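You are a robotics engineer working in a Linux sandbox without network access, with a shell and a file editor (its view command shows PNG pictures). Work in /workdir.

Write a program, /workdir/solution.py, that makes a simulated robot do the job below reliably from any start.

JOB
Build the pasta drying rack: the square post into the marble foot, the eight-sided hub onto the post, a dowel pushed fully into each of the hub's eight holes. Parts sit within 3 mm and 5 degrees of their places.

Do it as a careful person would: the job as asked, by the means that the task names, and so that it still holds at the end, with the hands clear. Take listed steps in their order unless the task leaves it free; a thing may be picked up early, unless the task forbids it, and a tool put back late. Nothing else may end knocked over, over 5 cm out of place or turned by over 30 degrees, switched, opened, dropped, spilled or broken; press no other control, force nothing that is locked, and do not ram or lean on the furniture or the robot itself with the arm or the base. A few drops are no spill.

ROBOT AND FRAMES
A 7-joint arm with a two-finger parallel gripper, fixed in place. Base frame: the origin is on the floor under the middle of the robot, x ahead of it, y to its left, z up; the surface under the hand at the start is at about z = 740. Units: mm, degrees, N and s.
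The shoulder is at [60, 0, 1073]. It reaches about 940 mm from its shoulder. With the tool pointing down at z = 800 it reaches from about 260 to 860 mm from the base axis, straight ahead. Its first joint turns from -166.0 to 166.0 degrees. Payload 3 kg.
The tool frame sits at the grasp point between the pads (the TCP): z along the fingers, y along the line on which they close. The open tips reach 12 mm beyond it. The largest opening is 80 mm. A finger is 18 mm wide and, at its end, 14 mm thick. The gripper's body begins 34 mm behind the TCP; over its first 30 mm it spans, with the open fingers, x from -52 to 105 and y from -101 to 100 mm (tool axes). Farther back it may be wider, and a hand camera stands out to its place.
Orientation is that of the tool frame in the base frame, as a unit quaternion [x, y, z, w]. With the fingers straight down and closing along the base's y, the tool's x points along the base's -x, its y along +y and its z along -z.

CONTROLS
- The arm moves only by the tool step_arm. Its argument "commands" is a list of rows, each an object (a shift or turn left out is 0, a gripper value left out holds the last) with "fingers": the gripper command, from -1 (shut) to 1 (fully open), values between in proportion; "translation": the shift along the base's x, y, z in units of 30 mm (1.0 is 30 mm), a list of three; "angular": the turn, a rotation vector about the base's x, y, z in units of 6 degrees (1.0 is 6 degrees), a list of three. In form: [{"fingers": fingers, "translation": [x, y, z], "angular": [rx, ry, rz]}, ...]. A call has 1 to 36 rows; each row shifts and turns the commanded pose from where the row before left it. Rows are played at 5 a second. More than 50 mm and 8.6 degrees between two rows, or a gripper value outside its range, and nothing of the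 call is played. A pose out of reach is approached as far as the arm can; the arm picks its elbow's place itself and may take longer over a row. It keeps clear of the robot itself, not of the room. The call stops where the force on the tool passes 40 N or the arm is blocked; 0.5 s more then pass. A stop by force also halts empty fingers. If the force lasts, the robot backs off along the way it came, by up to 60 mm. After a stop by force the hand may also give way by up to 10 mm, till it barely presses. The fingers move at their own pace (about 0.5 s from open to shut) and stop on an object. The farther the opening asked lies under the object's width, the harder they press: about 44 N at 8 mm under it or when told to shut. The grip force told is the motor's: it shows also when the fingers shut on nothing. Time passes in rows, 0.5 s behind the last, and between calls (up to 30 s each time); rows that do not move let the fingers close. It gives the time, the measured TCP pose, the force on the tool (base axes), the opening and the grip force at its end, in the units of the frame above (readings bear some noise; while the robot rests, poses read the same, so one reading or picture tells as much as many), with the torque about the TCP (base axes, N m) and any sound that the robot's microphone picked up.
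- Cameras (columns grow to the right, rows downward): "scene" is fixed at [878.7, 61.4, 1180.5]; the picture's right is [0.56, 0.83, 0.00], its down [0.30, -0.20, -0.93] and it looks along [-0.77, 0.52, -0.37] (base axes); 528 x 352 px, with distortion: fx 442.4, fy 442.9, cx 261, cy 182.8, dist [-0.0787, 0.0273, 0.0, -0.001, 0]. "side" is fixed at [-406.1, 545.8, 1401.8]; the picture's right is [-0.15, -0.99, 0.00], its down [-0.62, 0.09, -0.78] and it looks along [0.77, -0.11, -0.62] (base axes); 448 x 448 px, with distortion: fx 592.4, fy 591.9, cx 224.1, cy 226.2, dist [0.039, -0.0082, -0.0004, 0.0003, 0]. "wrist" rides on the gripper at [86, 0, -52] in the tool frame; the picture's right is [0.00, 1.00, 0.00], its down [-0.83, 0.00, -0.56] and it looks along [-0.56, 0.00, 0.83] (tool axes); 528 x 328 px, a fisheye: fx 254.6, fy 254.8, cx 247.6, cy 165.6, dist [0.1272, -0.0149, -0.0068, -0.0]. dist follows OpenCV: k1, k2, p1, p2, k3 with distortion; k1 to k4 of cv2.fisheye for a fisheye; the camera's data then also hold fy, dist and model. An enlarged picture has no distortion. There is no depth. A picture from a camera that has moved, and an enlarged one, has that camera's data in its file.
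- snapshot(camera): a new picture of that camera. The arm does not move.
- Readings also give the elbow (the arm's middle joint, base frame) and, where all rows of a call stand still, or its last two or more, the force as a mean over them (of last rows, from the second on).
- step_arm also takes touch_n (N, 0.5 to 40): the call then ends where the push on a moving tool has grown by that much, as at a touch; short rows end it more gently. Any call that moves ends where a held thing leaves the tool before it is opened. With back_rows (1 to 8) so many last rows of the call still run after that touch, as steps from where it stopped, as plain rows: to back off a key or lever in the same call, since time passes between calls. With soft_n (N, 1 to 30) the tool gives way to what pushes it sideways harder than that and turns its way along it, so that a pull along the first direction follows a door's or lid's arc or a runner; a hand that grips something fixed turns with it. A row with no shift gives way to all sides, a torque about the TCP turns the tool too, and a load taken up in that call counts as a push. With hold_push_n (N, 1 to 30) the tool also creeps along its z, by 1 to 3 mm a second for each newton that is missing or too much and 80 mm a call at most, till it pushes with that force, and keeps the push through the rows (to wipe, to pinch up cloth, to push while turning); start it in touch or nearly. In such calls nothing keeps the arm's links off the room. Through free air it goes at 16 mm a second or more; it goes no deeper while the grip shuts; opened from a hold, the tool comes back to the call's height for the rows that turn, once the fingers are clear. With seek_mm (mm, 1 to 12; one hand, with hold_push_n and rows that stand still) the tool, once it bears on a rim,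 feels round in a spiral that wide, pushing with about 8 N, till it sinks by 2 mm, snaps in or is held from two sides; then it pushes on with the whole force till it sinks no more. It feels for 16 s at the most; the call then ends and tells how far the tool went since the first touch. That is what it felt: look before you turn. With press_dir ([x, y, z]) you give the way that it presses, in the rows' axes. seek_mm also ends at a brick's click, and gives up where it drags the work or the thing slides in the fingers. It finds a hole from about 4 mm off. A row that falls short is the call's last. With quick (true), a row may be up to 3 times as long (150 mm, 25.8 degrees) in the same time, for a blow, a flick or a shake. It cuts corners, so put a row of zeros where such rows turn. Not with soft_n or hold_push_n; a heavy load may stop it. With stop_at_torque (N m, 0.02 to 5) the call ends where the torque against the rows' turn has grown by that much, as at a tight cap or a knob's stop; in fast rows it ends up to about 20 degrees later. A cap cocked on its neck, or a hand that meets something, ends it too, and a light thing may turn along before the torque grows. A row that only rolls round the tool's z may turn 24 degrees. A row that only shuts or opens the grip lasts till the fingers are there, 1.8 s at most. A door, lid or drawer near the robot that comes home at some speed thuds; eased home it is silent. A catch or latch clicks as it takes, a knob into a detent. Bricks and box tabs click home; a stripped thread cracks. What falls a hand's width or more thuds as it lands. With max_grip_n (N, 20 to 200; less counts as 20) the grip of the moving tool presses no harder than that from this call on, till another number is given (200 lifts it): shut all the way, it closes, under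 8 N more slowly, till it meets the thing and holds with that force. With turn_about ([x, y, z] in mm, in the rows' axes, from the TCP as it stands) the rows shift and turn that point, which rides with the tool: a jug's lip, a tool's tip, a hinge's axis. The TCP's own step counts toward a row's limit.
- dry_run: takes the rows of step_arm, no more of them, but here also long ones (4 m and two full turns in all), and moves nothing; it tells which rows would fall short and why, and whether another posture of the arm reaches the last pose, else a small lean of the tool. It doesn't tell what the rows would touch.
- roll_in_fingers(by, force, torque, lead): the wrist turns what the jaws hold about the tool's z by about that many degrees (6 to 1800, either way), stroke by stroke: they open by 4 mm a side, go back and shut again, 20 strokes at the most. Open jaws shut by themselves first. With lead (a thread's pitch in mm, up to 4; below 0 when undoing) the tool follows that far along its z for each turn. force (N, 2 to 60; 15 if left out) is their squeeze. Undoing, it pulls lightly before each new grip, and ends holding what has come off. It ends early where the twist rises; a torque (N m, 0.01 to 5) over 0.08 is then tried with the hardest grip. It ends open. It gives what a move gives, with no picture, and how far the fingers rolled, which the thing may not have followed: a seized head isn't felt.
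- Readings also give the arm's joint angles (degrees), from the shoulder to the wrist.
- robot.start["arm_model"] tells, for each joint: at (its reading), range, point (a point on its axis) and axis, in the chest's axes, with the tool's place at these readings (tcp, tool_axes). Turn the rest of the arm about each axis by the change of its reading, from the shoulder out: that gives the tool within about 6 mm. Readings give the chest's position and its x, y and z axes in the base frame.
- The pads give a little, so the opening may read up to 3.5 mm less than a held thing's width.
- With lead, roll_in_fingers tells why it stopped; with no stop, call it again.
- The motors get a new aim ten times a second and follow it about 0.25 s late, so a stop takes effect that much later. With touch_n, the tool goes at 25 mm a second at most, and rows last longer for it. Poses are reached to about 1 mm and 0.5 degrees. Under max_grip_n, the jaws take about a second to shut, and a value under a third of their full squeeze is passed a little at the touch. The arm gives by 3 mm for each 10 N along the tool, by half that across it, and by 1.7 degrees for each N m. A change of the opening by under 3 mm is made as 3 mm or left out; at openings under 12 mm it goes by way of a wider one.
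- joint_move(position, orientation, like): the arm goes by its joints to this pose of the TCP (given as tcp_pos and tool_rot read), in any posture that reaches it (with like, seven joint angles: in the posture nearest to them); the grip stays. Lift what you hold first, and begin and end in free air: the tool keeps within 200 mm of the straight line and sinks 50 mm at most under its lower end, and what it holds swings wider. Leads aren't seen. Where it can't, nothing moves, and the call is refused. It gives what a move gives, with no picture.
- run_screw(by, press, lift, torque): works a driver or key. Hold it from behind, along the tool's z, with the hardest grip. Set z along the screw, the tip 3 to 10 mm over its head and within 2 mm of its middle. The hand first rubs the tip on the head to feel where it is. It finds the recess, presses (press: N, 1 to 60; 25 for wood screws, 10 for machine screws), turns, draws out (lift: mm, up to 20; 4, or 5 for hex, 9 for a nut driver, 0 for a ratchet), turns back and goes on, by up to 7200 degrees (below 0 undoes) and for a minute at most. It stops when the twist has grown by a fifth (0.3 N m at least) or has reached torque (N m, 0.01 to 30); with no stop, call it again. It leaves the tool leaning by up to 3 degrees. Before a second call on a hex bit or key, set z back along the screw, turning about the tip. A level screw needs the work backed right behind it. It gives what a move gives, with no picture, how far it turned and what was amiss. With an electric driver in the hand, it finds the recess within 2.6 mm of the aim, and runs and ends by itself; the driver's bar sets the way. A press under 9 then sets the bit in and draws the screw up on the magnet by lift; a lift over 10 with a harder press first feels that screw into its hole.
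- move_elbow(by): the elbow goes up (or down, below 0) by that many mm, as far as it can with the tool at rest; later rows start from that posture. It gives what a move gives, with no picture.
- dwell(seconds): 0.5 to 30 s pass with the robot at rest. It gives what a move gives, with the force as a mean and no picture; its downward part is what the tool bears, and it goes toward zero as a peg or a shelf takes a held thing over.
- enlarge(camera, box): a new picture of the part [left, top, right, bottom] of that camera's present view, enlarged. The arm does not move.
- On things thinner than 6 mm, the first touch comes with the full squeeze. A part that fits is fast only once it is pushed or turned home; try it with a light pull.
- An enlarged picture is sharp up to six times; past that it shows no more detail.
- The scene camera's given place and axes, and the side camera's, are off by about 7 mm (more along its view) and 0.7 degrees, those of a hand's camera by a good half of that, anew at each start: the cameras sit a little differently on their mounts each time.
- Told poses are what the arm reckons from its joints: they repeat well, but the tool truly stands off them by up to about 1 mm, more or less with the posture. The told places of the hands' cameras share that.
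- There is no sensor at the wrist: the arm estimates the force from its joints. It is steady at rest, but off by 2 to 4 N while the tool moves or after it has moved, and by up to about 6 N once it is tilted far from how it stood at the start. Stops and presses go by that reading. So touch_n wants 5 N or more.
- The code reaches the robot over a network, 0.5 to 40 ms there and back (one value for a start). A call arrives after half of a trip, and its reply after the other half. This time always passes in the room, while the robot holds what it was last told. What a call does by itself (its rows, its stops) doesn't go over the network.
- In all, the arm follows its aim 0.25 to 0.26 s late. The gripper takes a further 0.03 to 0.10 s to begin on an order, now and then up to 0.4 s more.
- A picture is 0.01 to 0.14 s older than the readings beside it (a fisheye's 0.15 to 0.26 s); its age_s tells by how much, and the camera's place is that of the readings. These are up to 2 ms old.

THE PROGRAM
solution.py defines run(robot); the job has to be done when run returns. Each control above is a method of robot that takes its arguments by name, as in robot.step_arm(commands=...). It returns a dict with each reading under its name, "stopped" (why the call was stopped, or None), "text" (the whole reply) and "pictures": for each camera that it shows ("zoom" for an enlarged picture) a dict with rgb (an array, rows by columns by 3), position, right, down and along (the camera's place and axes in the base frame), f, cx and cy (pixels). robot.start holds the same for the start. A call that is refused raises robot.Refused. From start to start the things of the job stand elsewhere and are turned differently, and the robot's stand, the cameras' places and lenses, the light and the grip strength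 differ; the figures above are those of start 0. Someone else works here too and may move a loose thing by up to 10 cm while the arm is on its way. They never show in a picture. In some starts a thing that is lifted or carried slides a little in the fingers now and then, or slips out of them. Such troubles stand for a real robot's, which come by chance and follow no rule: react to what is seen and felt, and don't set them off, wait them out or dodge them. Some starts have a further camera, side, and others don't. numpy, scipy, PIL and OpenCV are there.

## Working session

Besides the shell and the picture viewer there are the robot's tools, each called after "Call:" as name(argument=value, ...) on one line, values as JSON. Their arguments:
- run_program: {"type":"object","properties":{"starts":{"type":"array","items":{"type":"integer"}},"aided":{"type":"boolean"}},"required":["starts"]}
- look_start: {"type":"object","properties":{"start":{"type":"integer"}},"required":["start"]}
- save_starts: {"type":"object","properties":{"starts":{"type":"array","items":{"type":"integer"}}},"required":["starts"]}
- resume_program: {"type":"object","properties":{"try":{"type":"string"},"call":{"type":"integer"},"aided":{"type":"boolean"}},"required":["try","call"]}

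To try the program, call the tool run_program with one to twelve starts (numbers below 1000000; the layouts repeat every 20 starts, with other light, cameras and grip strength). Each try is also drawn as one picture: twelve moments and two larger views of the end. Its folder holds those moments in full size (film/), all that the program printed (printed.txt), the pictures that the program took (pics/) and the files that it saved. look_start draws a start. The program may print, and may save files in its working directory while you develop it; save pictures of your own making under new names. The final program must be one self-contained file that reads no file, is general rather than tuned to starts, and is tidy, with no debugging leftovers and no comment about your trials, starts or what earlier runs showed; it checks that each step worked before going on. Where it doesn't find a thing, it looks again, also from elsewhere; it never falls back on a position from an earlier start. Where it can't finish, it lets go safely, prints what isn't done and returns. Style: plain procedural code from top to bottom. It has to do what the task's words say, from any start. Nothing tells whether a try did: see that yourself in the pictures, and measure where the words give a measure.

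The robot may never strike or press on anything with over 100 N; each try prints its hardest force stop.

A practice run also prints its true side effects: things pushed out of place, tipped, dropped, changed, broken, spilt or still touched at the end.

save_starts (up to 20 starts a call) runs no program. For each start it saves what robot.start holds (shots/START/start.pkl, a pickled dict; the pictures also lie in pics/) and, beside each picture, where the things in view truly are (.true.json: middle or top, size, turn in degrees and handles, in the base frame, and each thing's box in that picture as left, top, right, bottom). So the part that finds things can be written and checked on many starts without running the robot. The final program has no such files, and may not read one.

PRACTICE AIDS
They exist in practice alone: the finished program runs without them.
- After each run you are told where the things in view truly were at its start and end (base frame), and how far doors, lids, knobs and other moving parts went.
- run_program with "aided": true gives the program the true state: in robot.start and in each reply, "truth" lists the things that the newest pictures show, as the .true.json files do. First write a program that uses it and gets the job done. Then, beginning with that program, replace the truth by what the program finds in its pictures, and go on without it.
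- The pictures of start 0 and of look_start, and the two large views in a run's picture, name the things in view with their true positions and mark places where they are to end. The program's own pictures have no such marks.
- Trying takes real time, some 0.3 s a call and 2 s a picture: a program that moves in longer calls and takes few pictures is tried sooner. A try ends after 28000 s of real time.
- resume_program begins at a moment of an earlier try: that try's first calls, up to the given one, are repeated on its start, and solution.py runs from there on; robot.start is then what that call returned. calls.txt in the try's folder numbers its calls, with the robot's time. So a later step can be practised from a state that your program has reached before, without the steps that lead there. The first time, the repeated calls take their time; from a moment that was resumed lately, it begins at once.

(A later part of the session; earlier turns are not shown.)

```bash
cd /workdir; ls; wc -l src/*; cat runs/015_start0/log.txt | head -80; cat runs/015_start0/calls.txt | head -70
```

```text
__pycache__
base.py
dbg.py
ed.py
exp1.py
exp2.py
exp3.py
exp4.py
exp5.py
exp6.py
feas.py
geo1.py
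hand.py
lib.py
mk.sh
mont.py
old
pics
rect.py
runs
shots
solution.py
src
start0
t1.py
t2.py
t3.py
t4.py
t5.py
t6.py
t7.py
tab.py
tdet.py
tmp
  165 src/10_head.py
  224 src/20_arm.py
  359 src/30_vision.py
  155 src/35_room.py
  134 src/40_find.py
  118 src/45_grip.py
  102 src/50_post.py
   93 src/60_hub.py
  169 src/70_dowels.py
   99 src/80_run.py
 1618 total
[0 0s] == survey cpu 0
[2 8s]    jump [ 198.  501. 1140.] like [  75.  -19.   -0.  137.   -0.   37. -180.] got [  75.  -19.   -0.  137.   -0.   37. -180.]
[5 10s]   locate foot [236.6 617.5 743.7] z[0.001, -0.001, 1.0] x50.4 moved [ 0.5 -0.4  1.8] q 0.76 d001 TRUE  foot [235.0, 616.0, 767.0] yaw -130.0 tilt 0
[7 13s]   locate foot [237.1 618.8 751.1] z[0.001, -0.003, 1.0] x50.3 moved [0.5 1.3 7.4] q 0.99 d002 TRUE  foot [235.0, 616.0, 767.0] yaw -130.0 tilt 0
[9 15s]   locate foot [237.8 618.9 749.8] z[0.001, -0.007, 1.0] x50.3 moved [ 0.7  0.  -1.2] q 0.94 d003 TRUE  foot [235.0, 616.0, 767.0] yaw -130.0 tilt 0
[11 18s]   locate foot [242.  614.3 747.3] z[-0.003, -0.004, 1.0] x50.3 moved [ 4.2 -4.5 -2.5] q 0.91 d004 TRUE  foot [235.0, 616.0, 767.0] yaw -130.0 tilt 0
[13 20s]   locate foot [238.6 611.7 749. ] z[-0.004, -0.007, 1.0] x50.4 moved [-3.4 -2.6  1.7] q 0.88 d005 TRUE  foot [235.0, 616.0, 767.0] yaw -130.0 tilt 0
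[15 23s]   locate foot [230.8 606.6 743.2] z[-0.004, 0.0, 1.0] x50.3 moved [-7.8 -5.2 -5.8] q 0.76 d006 TRUE  foot [235.0, 616.0, 767.0] yaw -130.0 tilt 0
[17 26s]   locate foot [227.6 615.1 745.7] z[-0.003, 0.003, 1.0] x50.3 moved [-3.2  8.5  2.5] q 0.84 d007 TRUE  foot [235.0, 616.0, 767.0] yaw -130.0 tilt 0
[19 28s]   locate foot [231.6 608.8 746.6] z[-0.002, 0.004, 1.0] x50.3 moved [ 4.  -6.3  0.9] q 0.91 d008 TRUE  foot [235.0, 616.0, 767.0] yaw -130.0 tilt 0
[21 31s]   locate foot [231.6 608.1 746. ] z[-0.003, 0.005, 1.0] x50.2 moved [ 0.1 -0.8 -0.6] q 0.94 d009 TRUE  foot [235.0, 616.0, 767.0] yaw -130.0 tilt 0
[21 31s]   mount [-2.33  0.83 10.51] [-0.28  0.14  0.33] foot [235.  614.8 739.6] z[0.0, 0.0, 1.0] x50.1 misfit 0.57 TRUE  foot [235.0, 616.0, 767.0] yaw -130.0 tilt 0
[24 39s]    jump [ 202.  500. 1140.] like [  74.  -19.   -0.  137.   -0.   37. -180.] got [  76.  -19.   -1.  137.   -1.   37. -180.]
[27 42s]   locate post [430.2 649.6 750.4] z[-0.635, 0.772, -0.0] x-141.7 moved [-2.3  0.5 -1.2] q 0.86 d010 TRUE  post [430.0, 653.0, 752.0] yaw -49.0 tilt 90
[29 42s]   locate hub [ 95.4 535.6 738.8] z[-0.002, -0.0, 1.0] x-2.2 moved [ 0.8 -1.   1. ] q 0.97 d011 TRUE d hub [97.0, 537.0, 779.0] yaw 43.0 tilt 0
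[31 42s]   locate dowel [311.8 413.2 756.7] z[-0.61, 0.792, -0.008] x127.5 moved [-0.8 -1.9 -0.9] q 0.91 d012 TRUE dowel [313.0, 416.0, 758.0] yaw 38.0 tilt 90
[32 42s]   locate dowel [447.4 517.  755.9] z[-0.608, 0.794, -0.007] x127.5 moved [ 2.8 -2.  -1.7] q 0.90 d013 TRUE dowel [448.0, 520.0, 758.0] yaw 38.0 tilt 90
[33 42s]   locate dowel [284.6 392.5 756.7] z[-0.61, 0.793, -0.005] x127.5 moved [ 0.1 -0.5 -0.9] q 0.88 d014 TRUE dowel [286.0, 395.0, 758.0] yaw 38.0 tilt 90
[34 42s]   locate dowel [257.7 371.6 756.7] z[-0.611, 0.792, -0.009] x127.6 moved [-0.8 -1.4 -0.9] q 0.88 d015 TRUE dowel [259.0, 375.0, 758.0] yaw 38.0 tilt 90
[35 42s]   locate dowel [420.1 496.3 756. ] z[-0.608, 0.794, -0.006] x127.5 moved [ 1.6 -0.7 -1.6] q 0.91 d016 TRUE dowel [421.0, 499.0, 758.0] yaw 38.0 tilt 90
[36 42s]   locate dowel [393.1 475.4 755.4] z[-0.608, 0.794, -0.0] x127.4 moved [ 10.5 -15.7  -2.2] q 0.94 d017 TRUE dowel [394.0, 479.0, 758.0] yaw 38.0 tilt 90
[37 42s]   locate dowel [341.  430.  753.6] z[-0.608, 0.794, -0.001] x127.4 moved [ 6.5 -7.1 -4. ] q 0.88 d018 TRUE dowel [340.0, 437.0, 758.0] yaw 38.0 tilt 90
[38 42s]   locate dowel None  q 0.45 d019 TRUE  post [430.0, 653.0, 752.0] yaw -49.0 tilt 90
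[39 42s]   locate dowel None  q 0.34 d020 TRUE dowel [286.0, 395.0, 758.0] yaw 38.0 tilt 90
[40 42s]   locate dowel None  q 0.35 d021 TRUE dowel [421.0, 499.0, 758.0] yaw 38.0 tilt 90
[41 42s]   locate dowel None  q 0.29 d022 TRUE dowel [259.0, 375.0, 758.0] yaw 38.0 tilt 90
[42 42s]   locate dowel None  q 0.28 d023 TRUE dowel [394.0, 479.0, 758.0] yaw 38.0 tilt 90
[43 42s]   locate dowel [366.3 453.4 752.7] z[-0.608, 0.794, 0.0] x-53.0 moved [ 17.8 -15.7  -4.9] q 0.93 d024 TRUE dowel [367.0, 458.0, 758.0] yaw 38.0 tilt 90
[43 42s] == pick_post cpu 5
[43 42s]   plan grip [401.3 684.1 759.4] z[0.041, 0.033, -0.999] x129.5 held [-45.   0.   9.] z[-1.0, 0.0, 0.0] x180.0 q [ 76.  42. -11.  95.   9.  41. 112.] merit 6
[46 58s] !! TROUBLE the arm can't swing there (it found no way there; nothing moved) ['run', 'build', 'pick_post', 'close_in', 'travel', 'jump']
[46 58s] == survey cpu 15
[47 59s]    jump [ 209.  526. 1140.] like [  74.  -14.   -0.  132.   -0.   37. -180.] got [  73.  -14.    1.  132.    0.   37. -180.]
[50 62s]   locate foot [233.9 613.  736.5] z[-0.004, 0.002, 1.0] x50.2 moved [ 0.8 -1.1  0.9] q 0.90 d025 TRUE  foot [235.0, 616.0, 767.0] yaw -130.0 tilt 0
[53 64s]   locate post [428.6 650.9 752.4] z[-0.635, 0.773, -0.007] x-168.0 moved [-2.9  1.6  0.8] q 0.90 d026 TRUE  post [430.0, 653.0, 752.0] yaw -49.0 tilt 90
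[55 64s]   locate hub [ 95.4 536.2 740.4] z[0.007, 0.001, 1.0] x-2.3 moved [-6.4 -7.8  1.6] q 0.98 d027 TRUE d hub [97.0, 537.0, 779.0] yaw 43.0 tilt 0
[57 64s]   locate dowel [447.  517.4 756.8] z[-0.608, 0.794, -0.006] x127.5 moved [ 1.5  0.2 -0.8] q 0.92 d028 TRUE dowel [448.0, 520.0, 758.0] yaw 38.0 tilt 90
[58 64s]   locate dowel [420.  496.5 756.6] z[-0.609, 0.794, -0.007] x127.5 moved [ 0.5 -0.8 -1. ] q 0.91 d029 TRUE dowel [421.0, 499.0, 758.0] yaw 38.0 tilt 90
[59 64s]   locate dowel [393.  475.8 756.9] z[-0.609, 0.793, -0.007] x127.5 moved [ 1.5 -1.5 -0.7] q 0.92 d030 TRUE dowel [394.0, 479.0, 758.0] yaw 38.0 tilt 90
[60 64s]   locate dowel [254.4 374.1 754.4] z[-0.607, 0.794, -0.0] x127.4 moved [ 12.9 -21.2  -3.2] q 0.85 d031 TRUE dowel [259.0, 375.0, 758.0] yaw 38.0 tilt 90
[61 64s]   locate dowel None  q 0.45 d032 TRUE  post [430.0, 653.0, 752.0] yaw -49.0 tilt 90
[62 64s]   locate dowel None  q 0.22 d033 TRUE dowel [313.0, 416.0, 758.0] yaw 38.0 tilt 90
[63 64s]   locate dowel None  q 0.30 d034 TRUE dowel [394.0, 479.0, 758.0] yaw 38.0 tilt 90
[64 64s]   locate dowel None  q 0.52 d035 TRUE dowel [286.0, 395.0, 758.0] yaw 38.0 tilt 90
[65 64s]   locate dowel None  q 0.41 d036 TRUE dowel [394.0, 479.0, 758.0] yaw 38.0 tilt 90
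[66 64s]   locate dowel [311.6 412.9 755.9] z[-0.61, 0.793, -0.008] x127.5 moved [-0.  -0.9 -1.7] q 0.90 d037 TRUE dowel [313.0, 416.0, 758.0] yaw 38.0 tilt 90
[67 64s]   locate dowel [286.6 389.8 756.5] z[-0.61, 0.793, -0.005] x127.5 moved [ 2.1 -3.3 -1.1] q 0.80 d038 TRUE dowel [286.0, 395.0, 758.0] yaw 38.0 tilt 90
[68 64s]   locate dowel [338.6 433.8 756. ] z[-0.605, 0.796, -0.001] x127.3 moved [-1.7  1.3 -1.6] q 0.86 d039 TRUE dowel [340.0, 437.0, 758.0] yaw 38.0 tilt 90
[69 64s]   locate dowel [365.9 455.  756.9] z[-0.609, 0.793, -0.007] x127.5 moved [ 0.8 -1.2 -0.7] q 0.93 d040 TRUE dowel [367.0, 458.0, 758.0] yaw 38.0 tilt 90
[69 64s] == pick_post cpu 18
[69 64s]   plan grip [399.3 685.1 761. ] z[0.085, 0.061, -0.994] x129.4 held [-45.   0.   9.] z[-1.0, 0.0, 0.0] x180.0 q [ 80.  41. -15.  98.  10.  37. 112.] merit 4
[72 82s] !! TROUBLE the arm can't swing there (it found no way there; nothing moved) ['run', 'build', 'pick_post', 'close_in', 'travel', 'jump']
[72 82s] == survey cpu 30
[73 82s]    jump [ 208.  524. 1140.] like [  74.  -14.   -0.  133.   -0.   37. -180.] got [  74.  -14.    0.  133.    0.   37. -180.]
[76 86s]   locate foot [234.2 613.  737. ] z[-0.005, 0.001, 1.0] x50.2 moved [ 0.9 -0.8  1.9] q 0.91 d041 TRUE  foot [235.0, 616.0, 767.0] yaw -130.0 tilt 0
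[79 87s]   locate post [428.8 650.7 752.1] z[-0.635, 0.773, -0.007] x-162.4 moved [-2.9  1.4  0.5] q 0.92 d042 TRUE  post [430.0, 653.0, 752.0] yaw -49.0 tilt 90
[81 87s]   locate hub [ 95.6 535.9 740.3] z[0.005, 0.001, 1.0] x-2.3 moved [-6.3 -7.8  1.1] q 0.97 d043 TRUE d hub [97.0, 537.0, 779.0] yaw 43.0 tilt 0
[83 87s]   locate dowel [447.4 517.  756.1] z[-0.608, 0.794, -0.007] x127.5 moved [ 1.6 -0.3 -1.5] q 0.92 d044 TRUE dowel [448.0, 520.0, 758.0] yaw 38.0 tilt 90
[84 87s]   locate dowel [420.2 496.2 756. ] z[-0.608, 0.794, -0.006] x127.5 moved [ 0.4 -1.  -1.6] q 0.92 d045 TRUE dowel [421.0, 499.0, 758.0] yaw 38.0 tilt 90
[85 87s]   locate dowel [393.1 475.4 756.3] z[-0.609, 0.793, -0.007] x127.5 moved [ 1.3 -1.8 -1.3] q 0.92 d046 TRUE dowel [394.0, 479.0, 758.0] yaw 38.0 tilt 90
[86 87s]   locate dowel [257.3 370.7 754.9] z[-0.607, 0.794, 0.0] x-52.9 moved [ 15.5 -24.6  -2.7] q 0.87 d047 TRUE dowel [259.0, 375.0, 758.0] yaw 38.0 tilt 90
[87 87s]   locate dowel None  q 0.45 d048 TRUE  post [430.0, 653.0, 752.0] yaw -49.0 tilt 90
[88 87s]   locate dowel None  q 0.38 d049 TRUE dowel [313.0, 416.0, 758.0] yaw 38.0 tilt 90
[89 87s]   locate dowel None  q 0.25 d050 TRUE dowel [421.0, 499.0, 758.0] yaw 38.0 tilt 90
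[90 87s]   locate dowel None  q 0.47 d051 TRUE dowel [286.0, 395.0, 758.0] yaw 38.0 tilt 90
[91 87s]   locate dowel None  q 0.27 d052 TRUE dowel [421.0, 499.0, 758.0] yaw 38.0 tilt 90
[92 87s]   locate dowel [311.8 413.  756.4] z[-0.61, 0.793, -0.009] x127.5 moved [ 0.4 -1.  -1.2] q 0.92 d053 TRUE dowel [313.0, 416.0, 758.0] yaw 38.0 tilt 90
[93 87s]   locate dowel [284.7 392.1 756. ] z[-0.609, 0.793, -0.006] x127.5 moved [-1.9  1.5 -1.6] q 0.94 d054 TRUE dowel [286.0, 395.0, 758.0] yaw 38.0 tilt 90
[94 87s]   locate dowel [338.6 433.8 756.2] z[-0.604, 0.797, -0.002] x127.3 moved [ 0.2 -1.1 -1.4] q 0.90 d055 TRUE dowel [340.0, 437.0, 758.0] yaw 38.0 tilt 90
[95 87s]   locate dowel [366.1 454.3 755.7] z[-0.609, 0.793, -0.011] x127.5 moved [ 0.4 -1.2 -1.9] q 0.93 d056 TRUE dowel [367.0, 458.0, 758.0] yaw 38.0 tilt 90
[95 87s] == pick_post cpu 33
[95 87s]   plan grip [399.5 684.9 760.8] z[0.085, 0.061, -0.994] x129.4 held [-45.   0.   9.] z[-1.0, 0.0, 0.0] x180.0 q [ 80.  41. -14.  98.  10.  37. 112.] merit 4
[98 106s] !! TROUBLE the arm can't swing there (it found no way there; nothing moved) ['run', 'build', 'pick_post', 'close_in', 'travel', 'jump']
[98 106s] == survey cpu 46
[99 106s]    jump [ 209.  524. 1140.] like [  74.  -14.   -0.  133.   -0.   37. -180.] got [  73.  -14.    1.  133.    0.   37. -180.]
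[102 110s]   locate foot [234.1 613.2 736.9] z[-0.005, 0.001, 1.0] x50.1 moved [ 1.7 -2.   0.3] q 0.88 d057 TRUE  foot [235.0, 616.0, 767.0] yaw -130.0 tilt 0
[105 111s]   locate post [428.8 650.7 752.4] z[-0.635, 0.772, -0.007] x-164.5 moved [-2.8  1.2  0.8] q 0.89 d058 TRUE  post [430.0, 653.0, 752.0] yaw -49.0 tilt 90
[107 111s]   locate hub [ 95.5 535.7 740.1] z[0.007, 0.0, 1.0] x-2.3 moved [-6.3 -7.5  1.8] q 0.98 d059 TRUE d hub [97.0, 537.0, 779.0] yaw 43.0 tilt 0
[109 111s]   locate dowel [447.3 517.1 756.5] z[-0.608, 0.794, -0.006] x127.5 moved [ 1.6 -0.4 -1.1] q 0.92 d060 TRUE dowel [448.0, 520.0, 758.0] yaw 38.0 tilt 90
[110 111s]   locate dowel [420.3 496.2 756.4] z[-0.609, 0.793, -0.007] x127.5 moved [ 0.6 -1.3 -1.2] q 0.91 d061 TRUE dowel [421.0, 499.0, 758.0] yaw 38.0 tilt 90
1 1.6 s step_arm
2 8.1 s joint_move
3 10.4 s step_arm
4 10.4 s snapshot
5 10.8 s enlarge
6 12.9 s step_arm
7 12.9 s enlarge
8 14.9 s step_arm
9 14.9 s enlarge
10 17.5 s step_arm
11 17.6 s enlarge
12 20.4 s step_arm
13 20.4 s enlarge
14 23.2 s step_arm
15 23.2 s enlarge
16 25.9 s step_arm
17 25.9 s enlarge
18 28.3 s step_arm
19 28.3 s enlarge
20 30.6 s step_arm
21 30.6 s enlarge
22 32.4 s step_arm
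23 33.7 s step_arm
24 38.8 s joint_move
25 41.5 s step_arm
26 41.5 s snapshot
27 42.1 s enlarge
28 42.2 s snapshot
29 42.5 s enlarge
30 42.6 s snapshot
31 43.2 s enlarge
32 43.3 s enlarge
33 43.4 s enlarge
34 43.5 s enlarge
35 43.6 s enlarge
36 43.7 s enlarge
37 43.8 s enlarge
38 43.9 s enlarge
39 44.0 s enlarge
40 44.1 s enlarge
41 44.2 s enlarge
42 44.3 s enlarge
43 44.4 s enlarge
44 55.8 s step_arm
45 58.0 s step_arm
46 58.9 s joint_move
47 62.0 s step_arm
48 62.0 s snapshot
49 62.4 s enlarge
50 64.0 s step_arm
51 64.0 s snapshot
52 64.5 s enlarge
53 64.6 s snapshot
54 64.9 s enlarge
55 65.0 s snapshot
56 65.5 s enlarge
57 65.6 s enlarge
58 65.7 s enlarge
59 65.8 s enlarge
60 65.9 s enlarge
61 66.0 s enlarge
62 66.1 s enlarge
63 66.2 s enlarge
64 66.3 s enlarge
65 66.4 s enlarge
66 66.5 s enlarge
67 66.6 s enlarge
68 66.7 s enlarge
69 79.3 s step_arm
70 81.5 s step_arm
```

```bash
cd /workdir; cat src/10_head.py src/20_arm.py
```

```text
"""Builds the pasta drying rack: the post into the foot, the hub onto the post, eight dowels into the hub.

The hand camera finds every part and measures it by fitting its edges. Poses are 4 x 4 matrices in the
base frame; lengths are in mm and angles in degrees.
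"""
from itertools import product
from types import SimpleNamespace

import cv2
import numpy as np
from scipy.optimize import least_squares
from scipy.spatial.transform import Rotation

X, Y, Z = np.eye(3)
TABLE = 740.0

# The parts. Foot and hub have their origin in the middle of their underside; post and dowel have it in
# their middle and lie along their z.
FOOT_RADIUS, MARBLE_TOP, COLLAR_TOP = 80.0, 30.0, 55.0
COLLAR_HALF, SOCKET_HALF, SOCKET_DEPTH = 21.0, 12.2, 49.0
POST_HALF, POST_LENGTH = 12.0, 240.0
HUB_HALF, HUB_UNDERSIDE, HUB_TOP, HUB_SOCKET = 40.0, 28.0, 52.0, 28.0
HOLE_HEIGHT, HOLE_RADIUS, HOLE_DEPTH = 40.0, 6.15, 22.0
KNOB_RADIUS, KNOB_TOP = 13.0, 78.0
DOWEL_RADIUS, DOWEL_LENGTH, DOWEL_ON_REST = 6.0, 160.0, 18.0
POST_TOP = COLLAR_TOP - SOCKET_DEPTH + POST_LENGTH
HUB_ON_POST = POST_TOP - HUB_SOCKET

# The arm: from shoulder to wrist when stretched, and where the wrist lies from the TCP.
ARM_LENGTH, WRIST_BEHIND, WRIST_ASIDE = 719.4, 207.2, 88.0

# The hand as boxes in the tool frame, each by two corners, and one finger from its pad's face.
HAND = np.array([[[-20, -97, -44], [20, 97, -34]], [[-24, -103, -80], [24, 103, -42]],
                 [[-31, -92, -107], [31, 92, -70]], [[-88, -46, -150], [88, 46, -107]],
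                 [[-53, -17, -84], [-30, 17, -46]], [[20, -10, -107], [85, 10, -62]],
                 [[75, -14, -84], [99, 14, -48]], [[99, -14, -78], [111, 14, -56]]], float)
FINGER = np.array([[[-9, 0, -10], [9, 14, 12]], [[-10, 9, -22], [10, 20, -6]], [[-11, 13, -35], [11, 27, -22]]], float)

# With the TCP this high above the table, the hand swings clear over the finished rack.
FREE_HEIGHT = 400.0


class Trouble(Exception):
    """A step that can't be finished."""


# ---------------------------------------------------------------- geometry

def unit(v):
    v = np.asarray(v, float)
    return v / np.maximum(np.linalg.norm(v, axis=-1, keepdims=True), 1e-12)


def level(v):
    """The level direction of a vector."""
    return unit([v[0], v[1], 0.0])


def heading(angle):
    return np.array([np.cos(np.radians(angle)), np.sin(np.radians(angle)), 0.0])


def azimuth(v):
    return np.degrees(np.arctan2(v[1], v[0]))


def wrap(angle, period=360.0):
    return (angle + period / 2) % period - period / 2


def angle_between(a, b):
    return np.degrees(np.arccos(np.clip(unit(a) @ unit(b), -1, 1)))


def turn(rotvec):
    return Rotation.from_rotvec(np.array(rotvec, float), degrees=True).as_matrix()


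def rotvec(R):
    return Rotation.from_matrix(R).as_rotvec(degrees=True)


def axes(z, x):
    """The rotation with this z axis, and an x axis as near to the given one as can be."""
    z = unit(z)
    x = unit(x - z * (x @ z))
    return np.column_stack([x, np.cross(z, x), z])


def pose(p=(0, 0, 0), R=None):
    T = np.eye(4)
    T[:3, 3] = p
    if R is not None:
        T[:3, :3] = R
    return T


def upright(p, yaw):
    return pose(p, turn(Z * yaw))


def inverse(T):
    return pose(-T[:3, :3].T @ T[:3, 3], T[:3, :3].T)


def place(T, points):
    return np.asarray(points, float) @ T[:3, :3].T + T[:3, 3]


def shifted(T, d):
    return pose(T[:3, 3] + d, T[:3, :3])


def turned(T, by, about):
    R = turn(by)
    return pose(about + R @ (T[:3, 3] - about), R @ T[:3, :3])


def difference(A, B):
    """The shift and the turn that lead from pose A to pose B."""
    return B[:3, 3] - A[:3, 3], rotvec(B[:3, :3] @ A[:3, :3].T)


def blend(A, B, t):
    d, w = difference(A, B)
    return pose(A[:3, 3] + t * d, turn(t * w) @ A[:3, :3])


def distance_to_segment(points, a, b):
    t = np.clip((points - a) @ (b - a) / max((b - a) @ (b - a), 1e-9), 0, 1)
    return np.linalg.norm(points - a - t[..., None] * (b - a), axis=-1)


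def ends(T, length):
    return place(T, [-Z * length / 2, Z * length / 2])


def apart(A, B):
    return np.linalg.norm(A[:3, 3] - B[:3, 3])


def backed(T, distance):
    return T @ pose(-Z * distance)


def in_socket(foot, quarter=0):
    """The pose of the post standing in the foot; its z points down."""
    return foot @ pose(Z * (POST_TOP - POST_LENGTH / 2), axes(-Z, heading(90 * quarter)))


def on_post(post, quarter=0):
    """The pose of the hub sitting on the standing post."""
    return upright(ends(post, POST_LENGTH)[0] - Z * HUB_SOCKET, azimuth(post[:3, 0]) + 90 * quarter)


def in_hole(hub, hole, depth=HOLE_DEPTH):
    """The pose of a dowel that is so deep in this hole; its z points outward and its x up."""
    out = heading(45 * hole)
    return hub @ pose(Z * HOLE_HEIGHT + out * (HUB_HALF - depth + DOWEL_LENGTH / 2), axes(out, Z))


def depth_in(hub, hole, dowel):
    return HUB_HALF - place(inverse(hub) @ dowel, -Z * DOWEL_LENGTH / 2) @ heading(45 * hole)


# ---------------------------------------------------------------- the arm's joints

def chain(arm, joints):
    """The tool's pose at these joint angles, with a point on each joint's axis and that axis."""
    T, points, directions = np.eye(4), [], []
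    for point, axis, change in zip(arm.points, arm.axes, np.radians(joints - arm.zero)):
        points.append(T[:3, :3] @ point + T[:3, 3])
        directions.append(T[:3, :3] @ axis)
        R = cv2.Rodrigues(axis * change)[0]
        T = T @ pose(point - R @ point, R)
    return T @ arm.tool, np.array(points), np.array(directions)


def toward_robot(arm, T):
    return level(arm.points[0] - T[:3, 3])


def distance_out(arm, T):
    return np.linalg.norm((T[:3, 3] - arm.points[0])[:2])


def stretch_left(arm, T):
    """By how much the arm could still be stretched at this pose."""
    to_shoulder = arm.points[0] - place(T, -Z * WRIST_BEHIND)
    along = to_shoulder @ T[:3, 2]
    return ARM_LENGTH - np.hypot(np.linalg.norm(to_shoulder - along * T[:3, 2]) - WRIST_ASIDE, along)


def joint_room(arm, joints):
    return np.minimum(joints - arm.range[:, 0], arm.range[:, 1] - joints).min()


def solve(arm, T, seed):
    """Joint angles near the seed that reach the pose with the elbow up, or None."""
    if stretch_left(arm, T) < 0:
        return None
    joints = np.array(seed, float)
    low, high = arm.range[:, 0] + 3, arm.range[:, 1] - 3
    low[3] = max(low[3], 28)
    for count in range(40):
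        now, points, directions = chain(arm, joints)
        d, w = difference(now, T)
        if count > 5 and np.linalg.norm(d) < 0.5 and np.linalg.norm(w) < 0.2:
            return joints
        J = np.vstack([np.cross(directions, now[:3, 3] - points).T / 300, directions.T])
        wish = np.maximum(low + 15 - joints, 0) - np.maximum(joints - high + 15, 0)
        wish[2] -= 0.2 * joints[2]
        free = np.ones(7)
        for _ in range(2):
            pinv = (J * free).T @ np.linalg.inv(J * free @ J.T + 3e-4 * np.eye(6))
            step = pinv @ np.r_[np.degrees(d / 300), w] + (count < 5) * (np.eye(7) - pinv @ J) @ (wish * free)
            free = free * ((joints > low) | (step > 0)) * ((joints < high) | (step < 0))
        joints = np.clip(joints + step * min(1, 20 / max(abs(step).max(), 1e-9)), low, high)
    return None


def postures(arm, T):
    """The different postures that reach the pose."""
    side = azimuth(place(T, -Z * WRIST_BEHIND) - arm.points[0])
    found = []
    for wrist in (0,) if T[2, 2] < -0.6 else (0, 75, -75, 135, -135):
        seed = np.array([side, 20, 0, 100, wrist, 55, 0.0])
        now = chain(arm, seed)[0]
        aligned = turn(unit(np.cross(now[:3, 2], T[:3, 2])) * angle_between(now[:3, 2], T[:3, 2])) @ now[:3, 0]
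        for roll in -azimuth(T[:3, :3].T @ aligned) + np.array([0, -360, 360]):
            if arm.range[6, 0] - 45 < roll < arm.range[6, 1] + 45:
                joints = solve(arm, T, np.r_[seed[:6], roll])
                if joints is not None and all(abs(joints - other).max() > 25 for other in found):
                    found.append(joints)
    return found


# ---------------------------------------------------------------- moving

def connect(robot):
    """All that the program keeps in mind about the robot."""
    start, model = robot.start, robot.start["arm_model"]
    chest = pose(start["chest position"], np.array(start["chest axes"]).T)
    arm = SimpleNamespace(
        robot=robot, zero=np.array(model["at"]), range=np.array(model["range"]),
        points=place(chest, model["point"]), axes=unit(np.array(model["axis"]) @ chest[:3, :3].T),
        tool=chest @ pose(model["tcp"], axes(model["tool_axes"][2], np.array(model["tool_axes"][0]))),
        lens=make_view(start["pictures"]["wrist"], np.eye(4)), mount_error=np.eye(4), calibrated=False, load=None)
    note(arm, start)
    arm.aim = arm.tcp
    arm.mount = inverse(arm.tcp) @ arm.lens.told
    return arm


def note(arm, reply):
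    """Takes in a call's readings. Gives why the call was stopped, or None."""
    arm.tcp = pose(reply["tcp_pos"], Rotation.from_quat(reply["tool_rot"]).as_matrix())
    arm.joints = np.array(reply["joint angles"])
    arm.force = np.array(reply.get("mean force") or reply["wrist_force"])
    arm.opening = reply["opening"]
    if reply.get("stopped"):
        arm.aim = arm.tcp
    if arm.load and arm.opening < arm.load.part.width - 5:
        lost, arm.load, arm.aim = arm.load, None, arm.tcp
        raise Trouble(f"the {lost.part.name} slipped out of the fingers")
    return reply.get("stopped")


def straight(A, B, step=40.0):
    d, w = difference(A, B)
    count = int(max(1, np.ceil(np.linalg.norm(d) / step), np.ceil(np.linalg.norm(w) / min(8.0, step / 2))))
    return [blend(A, B, (i + 1) / count) for i in range(count)]


def glide(arm, T, step=30.0, **options):
    """Moves straight to the pose, by step mm a row, and comes to rest. Gives why it was stopped, or None."""
    path = straight(arm.aim, T, step) + [T, T]
    for first in range(0, len(path), 36):
        rows = []
        for P in path[first:first + 36]:
            d, w = difference(arm.aim, P)
            rows.append({"translation": (d / 30).round(7).tolist(), "angular": (w / 6).round(7).tolist()})
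            arm.aim = P
        stopped = note(arm, arm.robot.step_arm(commands=rows, **options))
        if stopped:
            return stopped
    return None


def move(arm, T, step=30.0, **options):
    """Glides through free air, and checks that the hand gets there."""
    stopped = glide(arm, T, step, **options)
    if stopped or apart(arm.tcp, T) > 8:
        arm.aim = arm.tcp
        raise Trouble(f"the hand didn't get where it should ({stopped})")


def steer(arm, wanted, step=3.0):
    """Goes through poses that lie close together, taking half of the miss at each off on the way to the next."""
    was = arm.aim
    for T in wanted:
        move(arm, T @ inverse(was) @ blend(arm.aim, was @ inverse(arm.tcp) @ arm.aim, 0.5), step)
        was = T


def jump(arm, T, joints):
    """Goes by the joints to a pose in free air.

    Where the last joint would end near its stop, rows make the end of the turn: there the elbow helps out.
    """
    goal, to_middle = T, arm.range[6].mean() - joints[6]
    if abs(to_middle) > np.ptp(arm.range[6]) / 2 - 18:
        eased = np.r_[joints[:6], joints[6] + np.sign(to_middle) * (20 + abs(joints[2]))]
        T = chain(arm, eased)[0]
        for _ in range(4):
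            eased = eased if eased is None else solve(arm, T, eased)
        T, joints = (goal, joints) if eased is None else (T, eased)
    try:
        reply = arm.robot.joint_move(
            position=T[:3, 3].tolist(), orientation=Rotation.from_matrix(T[:3, :3]).as_quat().tolist(),
            like=joints.tolist())
    except arm.robot.Refused as refusal:
        raise Trouble(f"the arm can't swing there ({refusal})")
    stopped = note(arm, reply)
    arm.aim = arm.tcp
    if stopped:
        raise Trouble(f"the arm was stopped on its way ({stopped})")
    if T is not goal:
        move(arm, goal, 8)


def press_down(arm, force, seconds, **options):
    rows = [{}] * round(5 * seconds)
    note(arm, arm.robot.step_arm(commands=rows, hold_push_n=force, press_dir=[0, 0, -1], **options))
    arm.aim = arm.tcp


def set_fingers(arm, opening):
    arm.load = None
    note(arm, arm.robot.step_arm(commands=[{"fingers": opening / 40 - 1}, {}, {}]))


# ---------------------------------------------------------------- the hand camera

def finger_boxes(opening):
    finger = FINGER + Y * opening / 2
    return np.sort(np.concatenate([finger, finger * [1, -1, 1]]), axis=1)


def hand_view(arm, picture):
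    view = make_view(picture, arm.mount_error)
    view.tcp = view.told @ inverse(arm.mount)
    view.boxes = finger_boxes(arm.opening) + [[-1, -0.5, -1], [1, 0.5, 1]]
    if arm.load:
        view.beads = beads_at(arm.load.part, view.tcp @ arm.load.held) + [0, 0, 0, 1.5]
    return view


def wide_view(arm):
    return hand_view(arm, arm.robot.snapshot(camera="wrist")["pictures"]["wrist"])


def close_view(arm, points, border):
    """An enlarged picture of these points with a border (mm) round them, or None if they are out of view."""
    lens = arm.lens
    lens.camera = arm.tcp @ arm.mount @ arm.mount_error
    pixels = project(lens, points)
    pad = border * lens.focal[0] / np.linalg.norm(points - lens.camera[:3, 3], axis=1)[:, None]
    wide = np.linalg.norm((pixels - lens.centre) / lens.focal, axis=1) < 0.95
    if not (wide & in_picture(lens, pixels, 0)).any():
        return None
    low, high = (pixels - pad)[wide].min(0), (pixels + pad)[wide].max(0)
    middle, half = (low + high) / 2, np.maximum((high - low) / 2, 20)
    box = np.r_[np.maximum(middle - half, 0), np.minimum(middle + half, lens.size)]
    picture = arm.robot.enlarge(camera="wrist", box=[int(round(b)) for b in box])["pictures"]["zoom"]
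    return hand_view(arm, picture)


def looking_at(arm, spot, R, distance, raised=0.0):
    """The pose with rotation R at which the camera has the spot before it, so many degrees above its axis."""
    ray = R @ arm.mount[:3, :3] @ turn(X * raised) @ Z
    return pose(spot - ray * distance - R @ arm.mount[:3, 3], R)


def hanging(camera_side, tilt=0.0, roll=0.0):
    """The hand pointing down with its camera on the given side; tilt turns the fingers away from the camera."""
    return axes(-Z, heading(camera_side)) @ turn(-Y * tilt) @ turn(X * roll)
```

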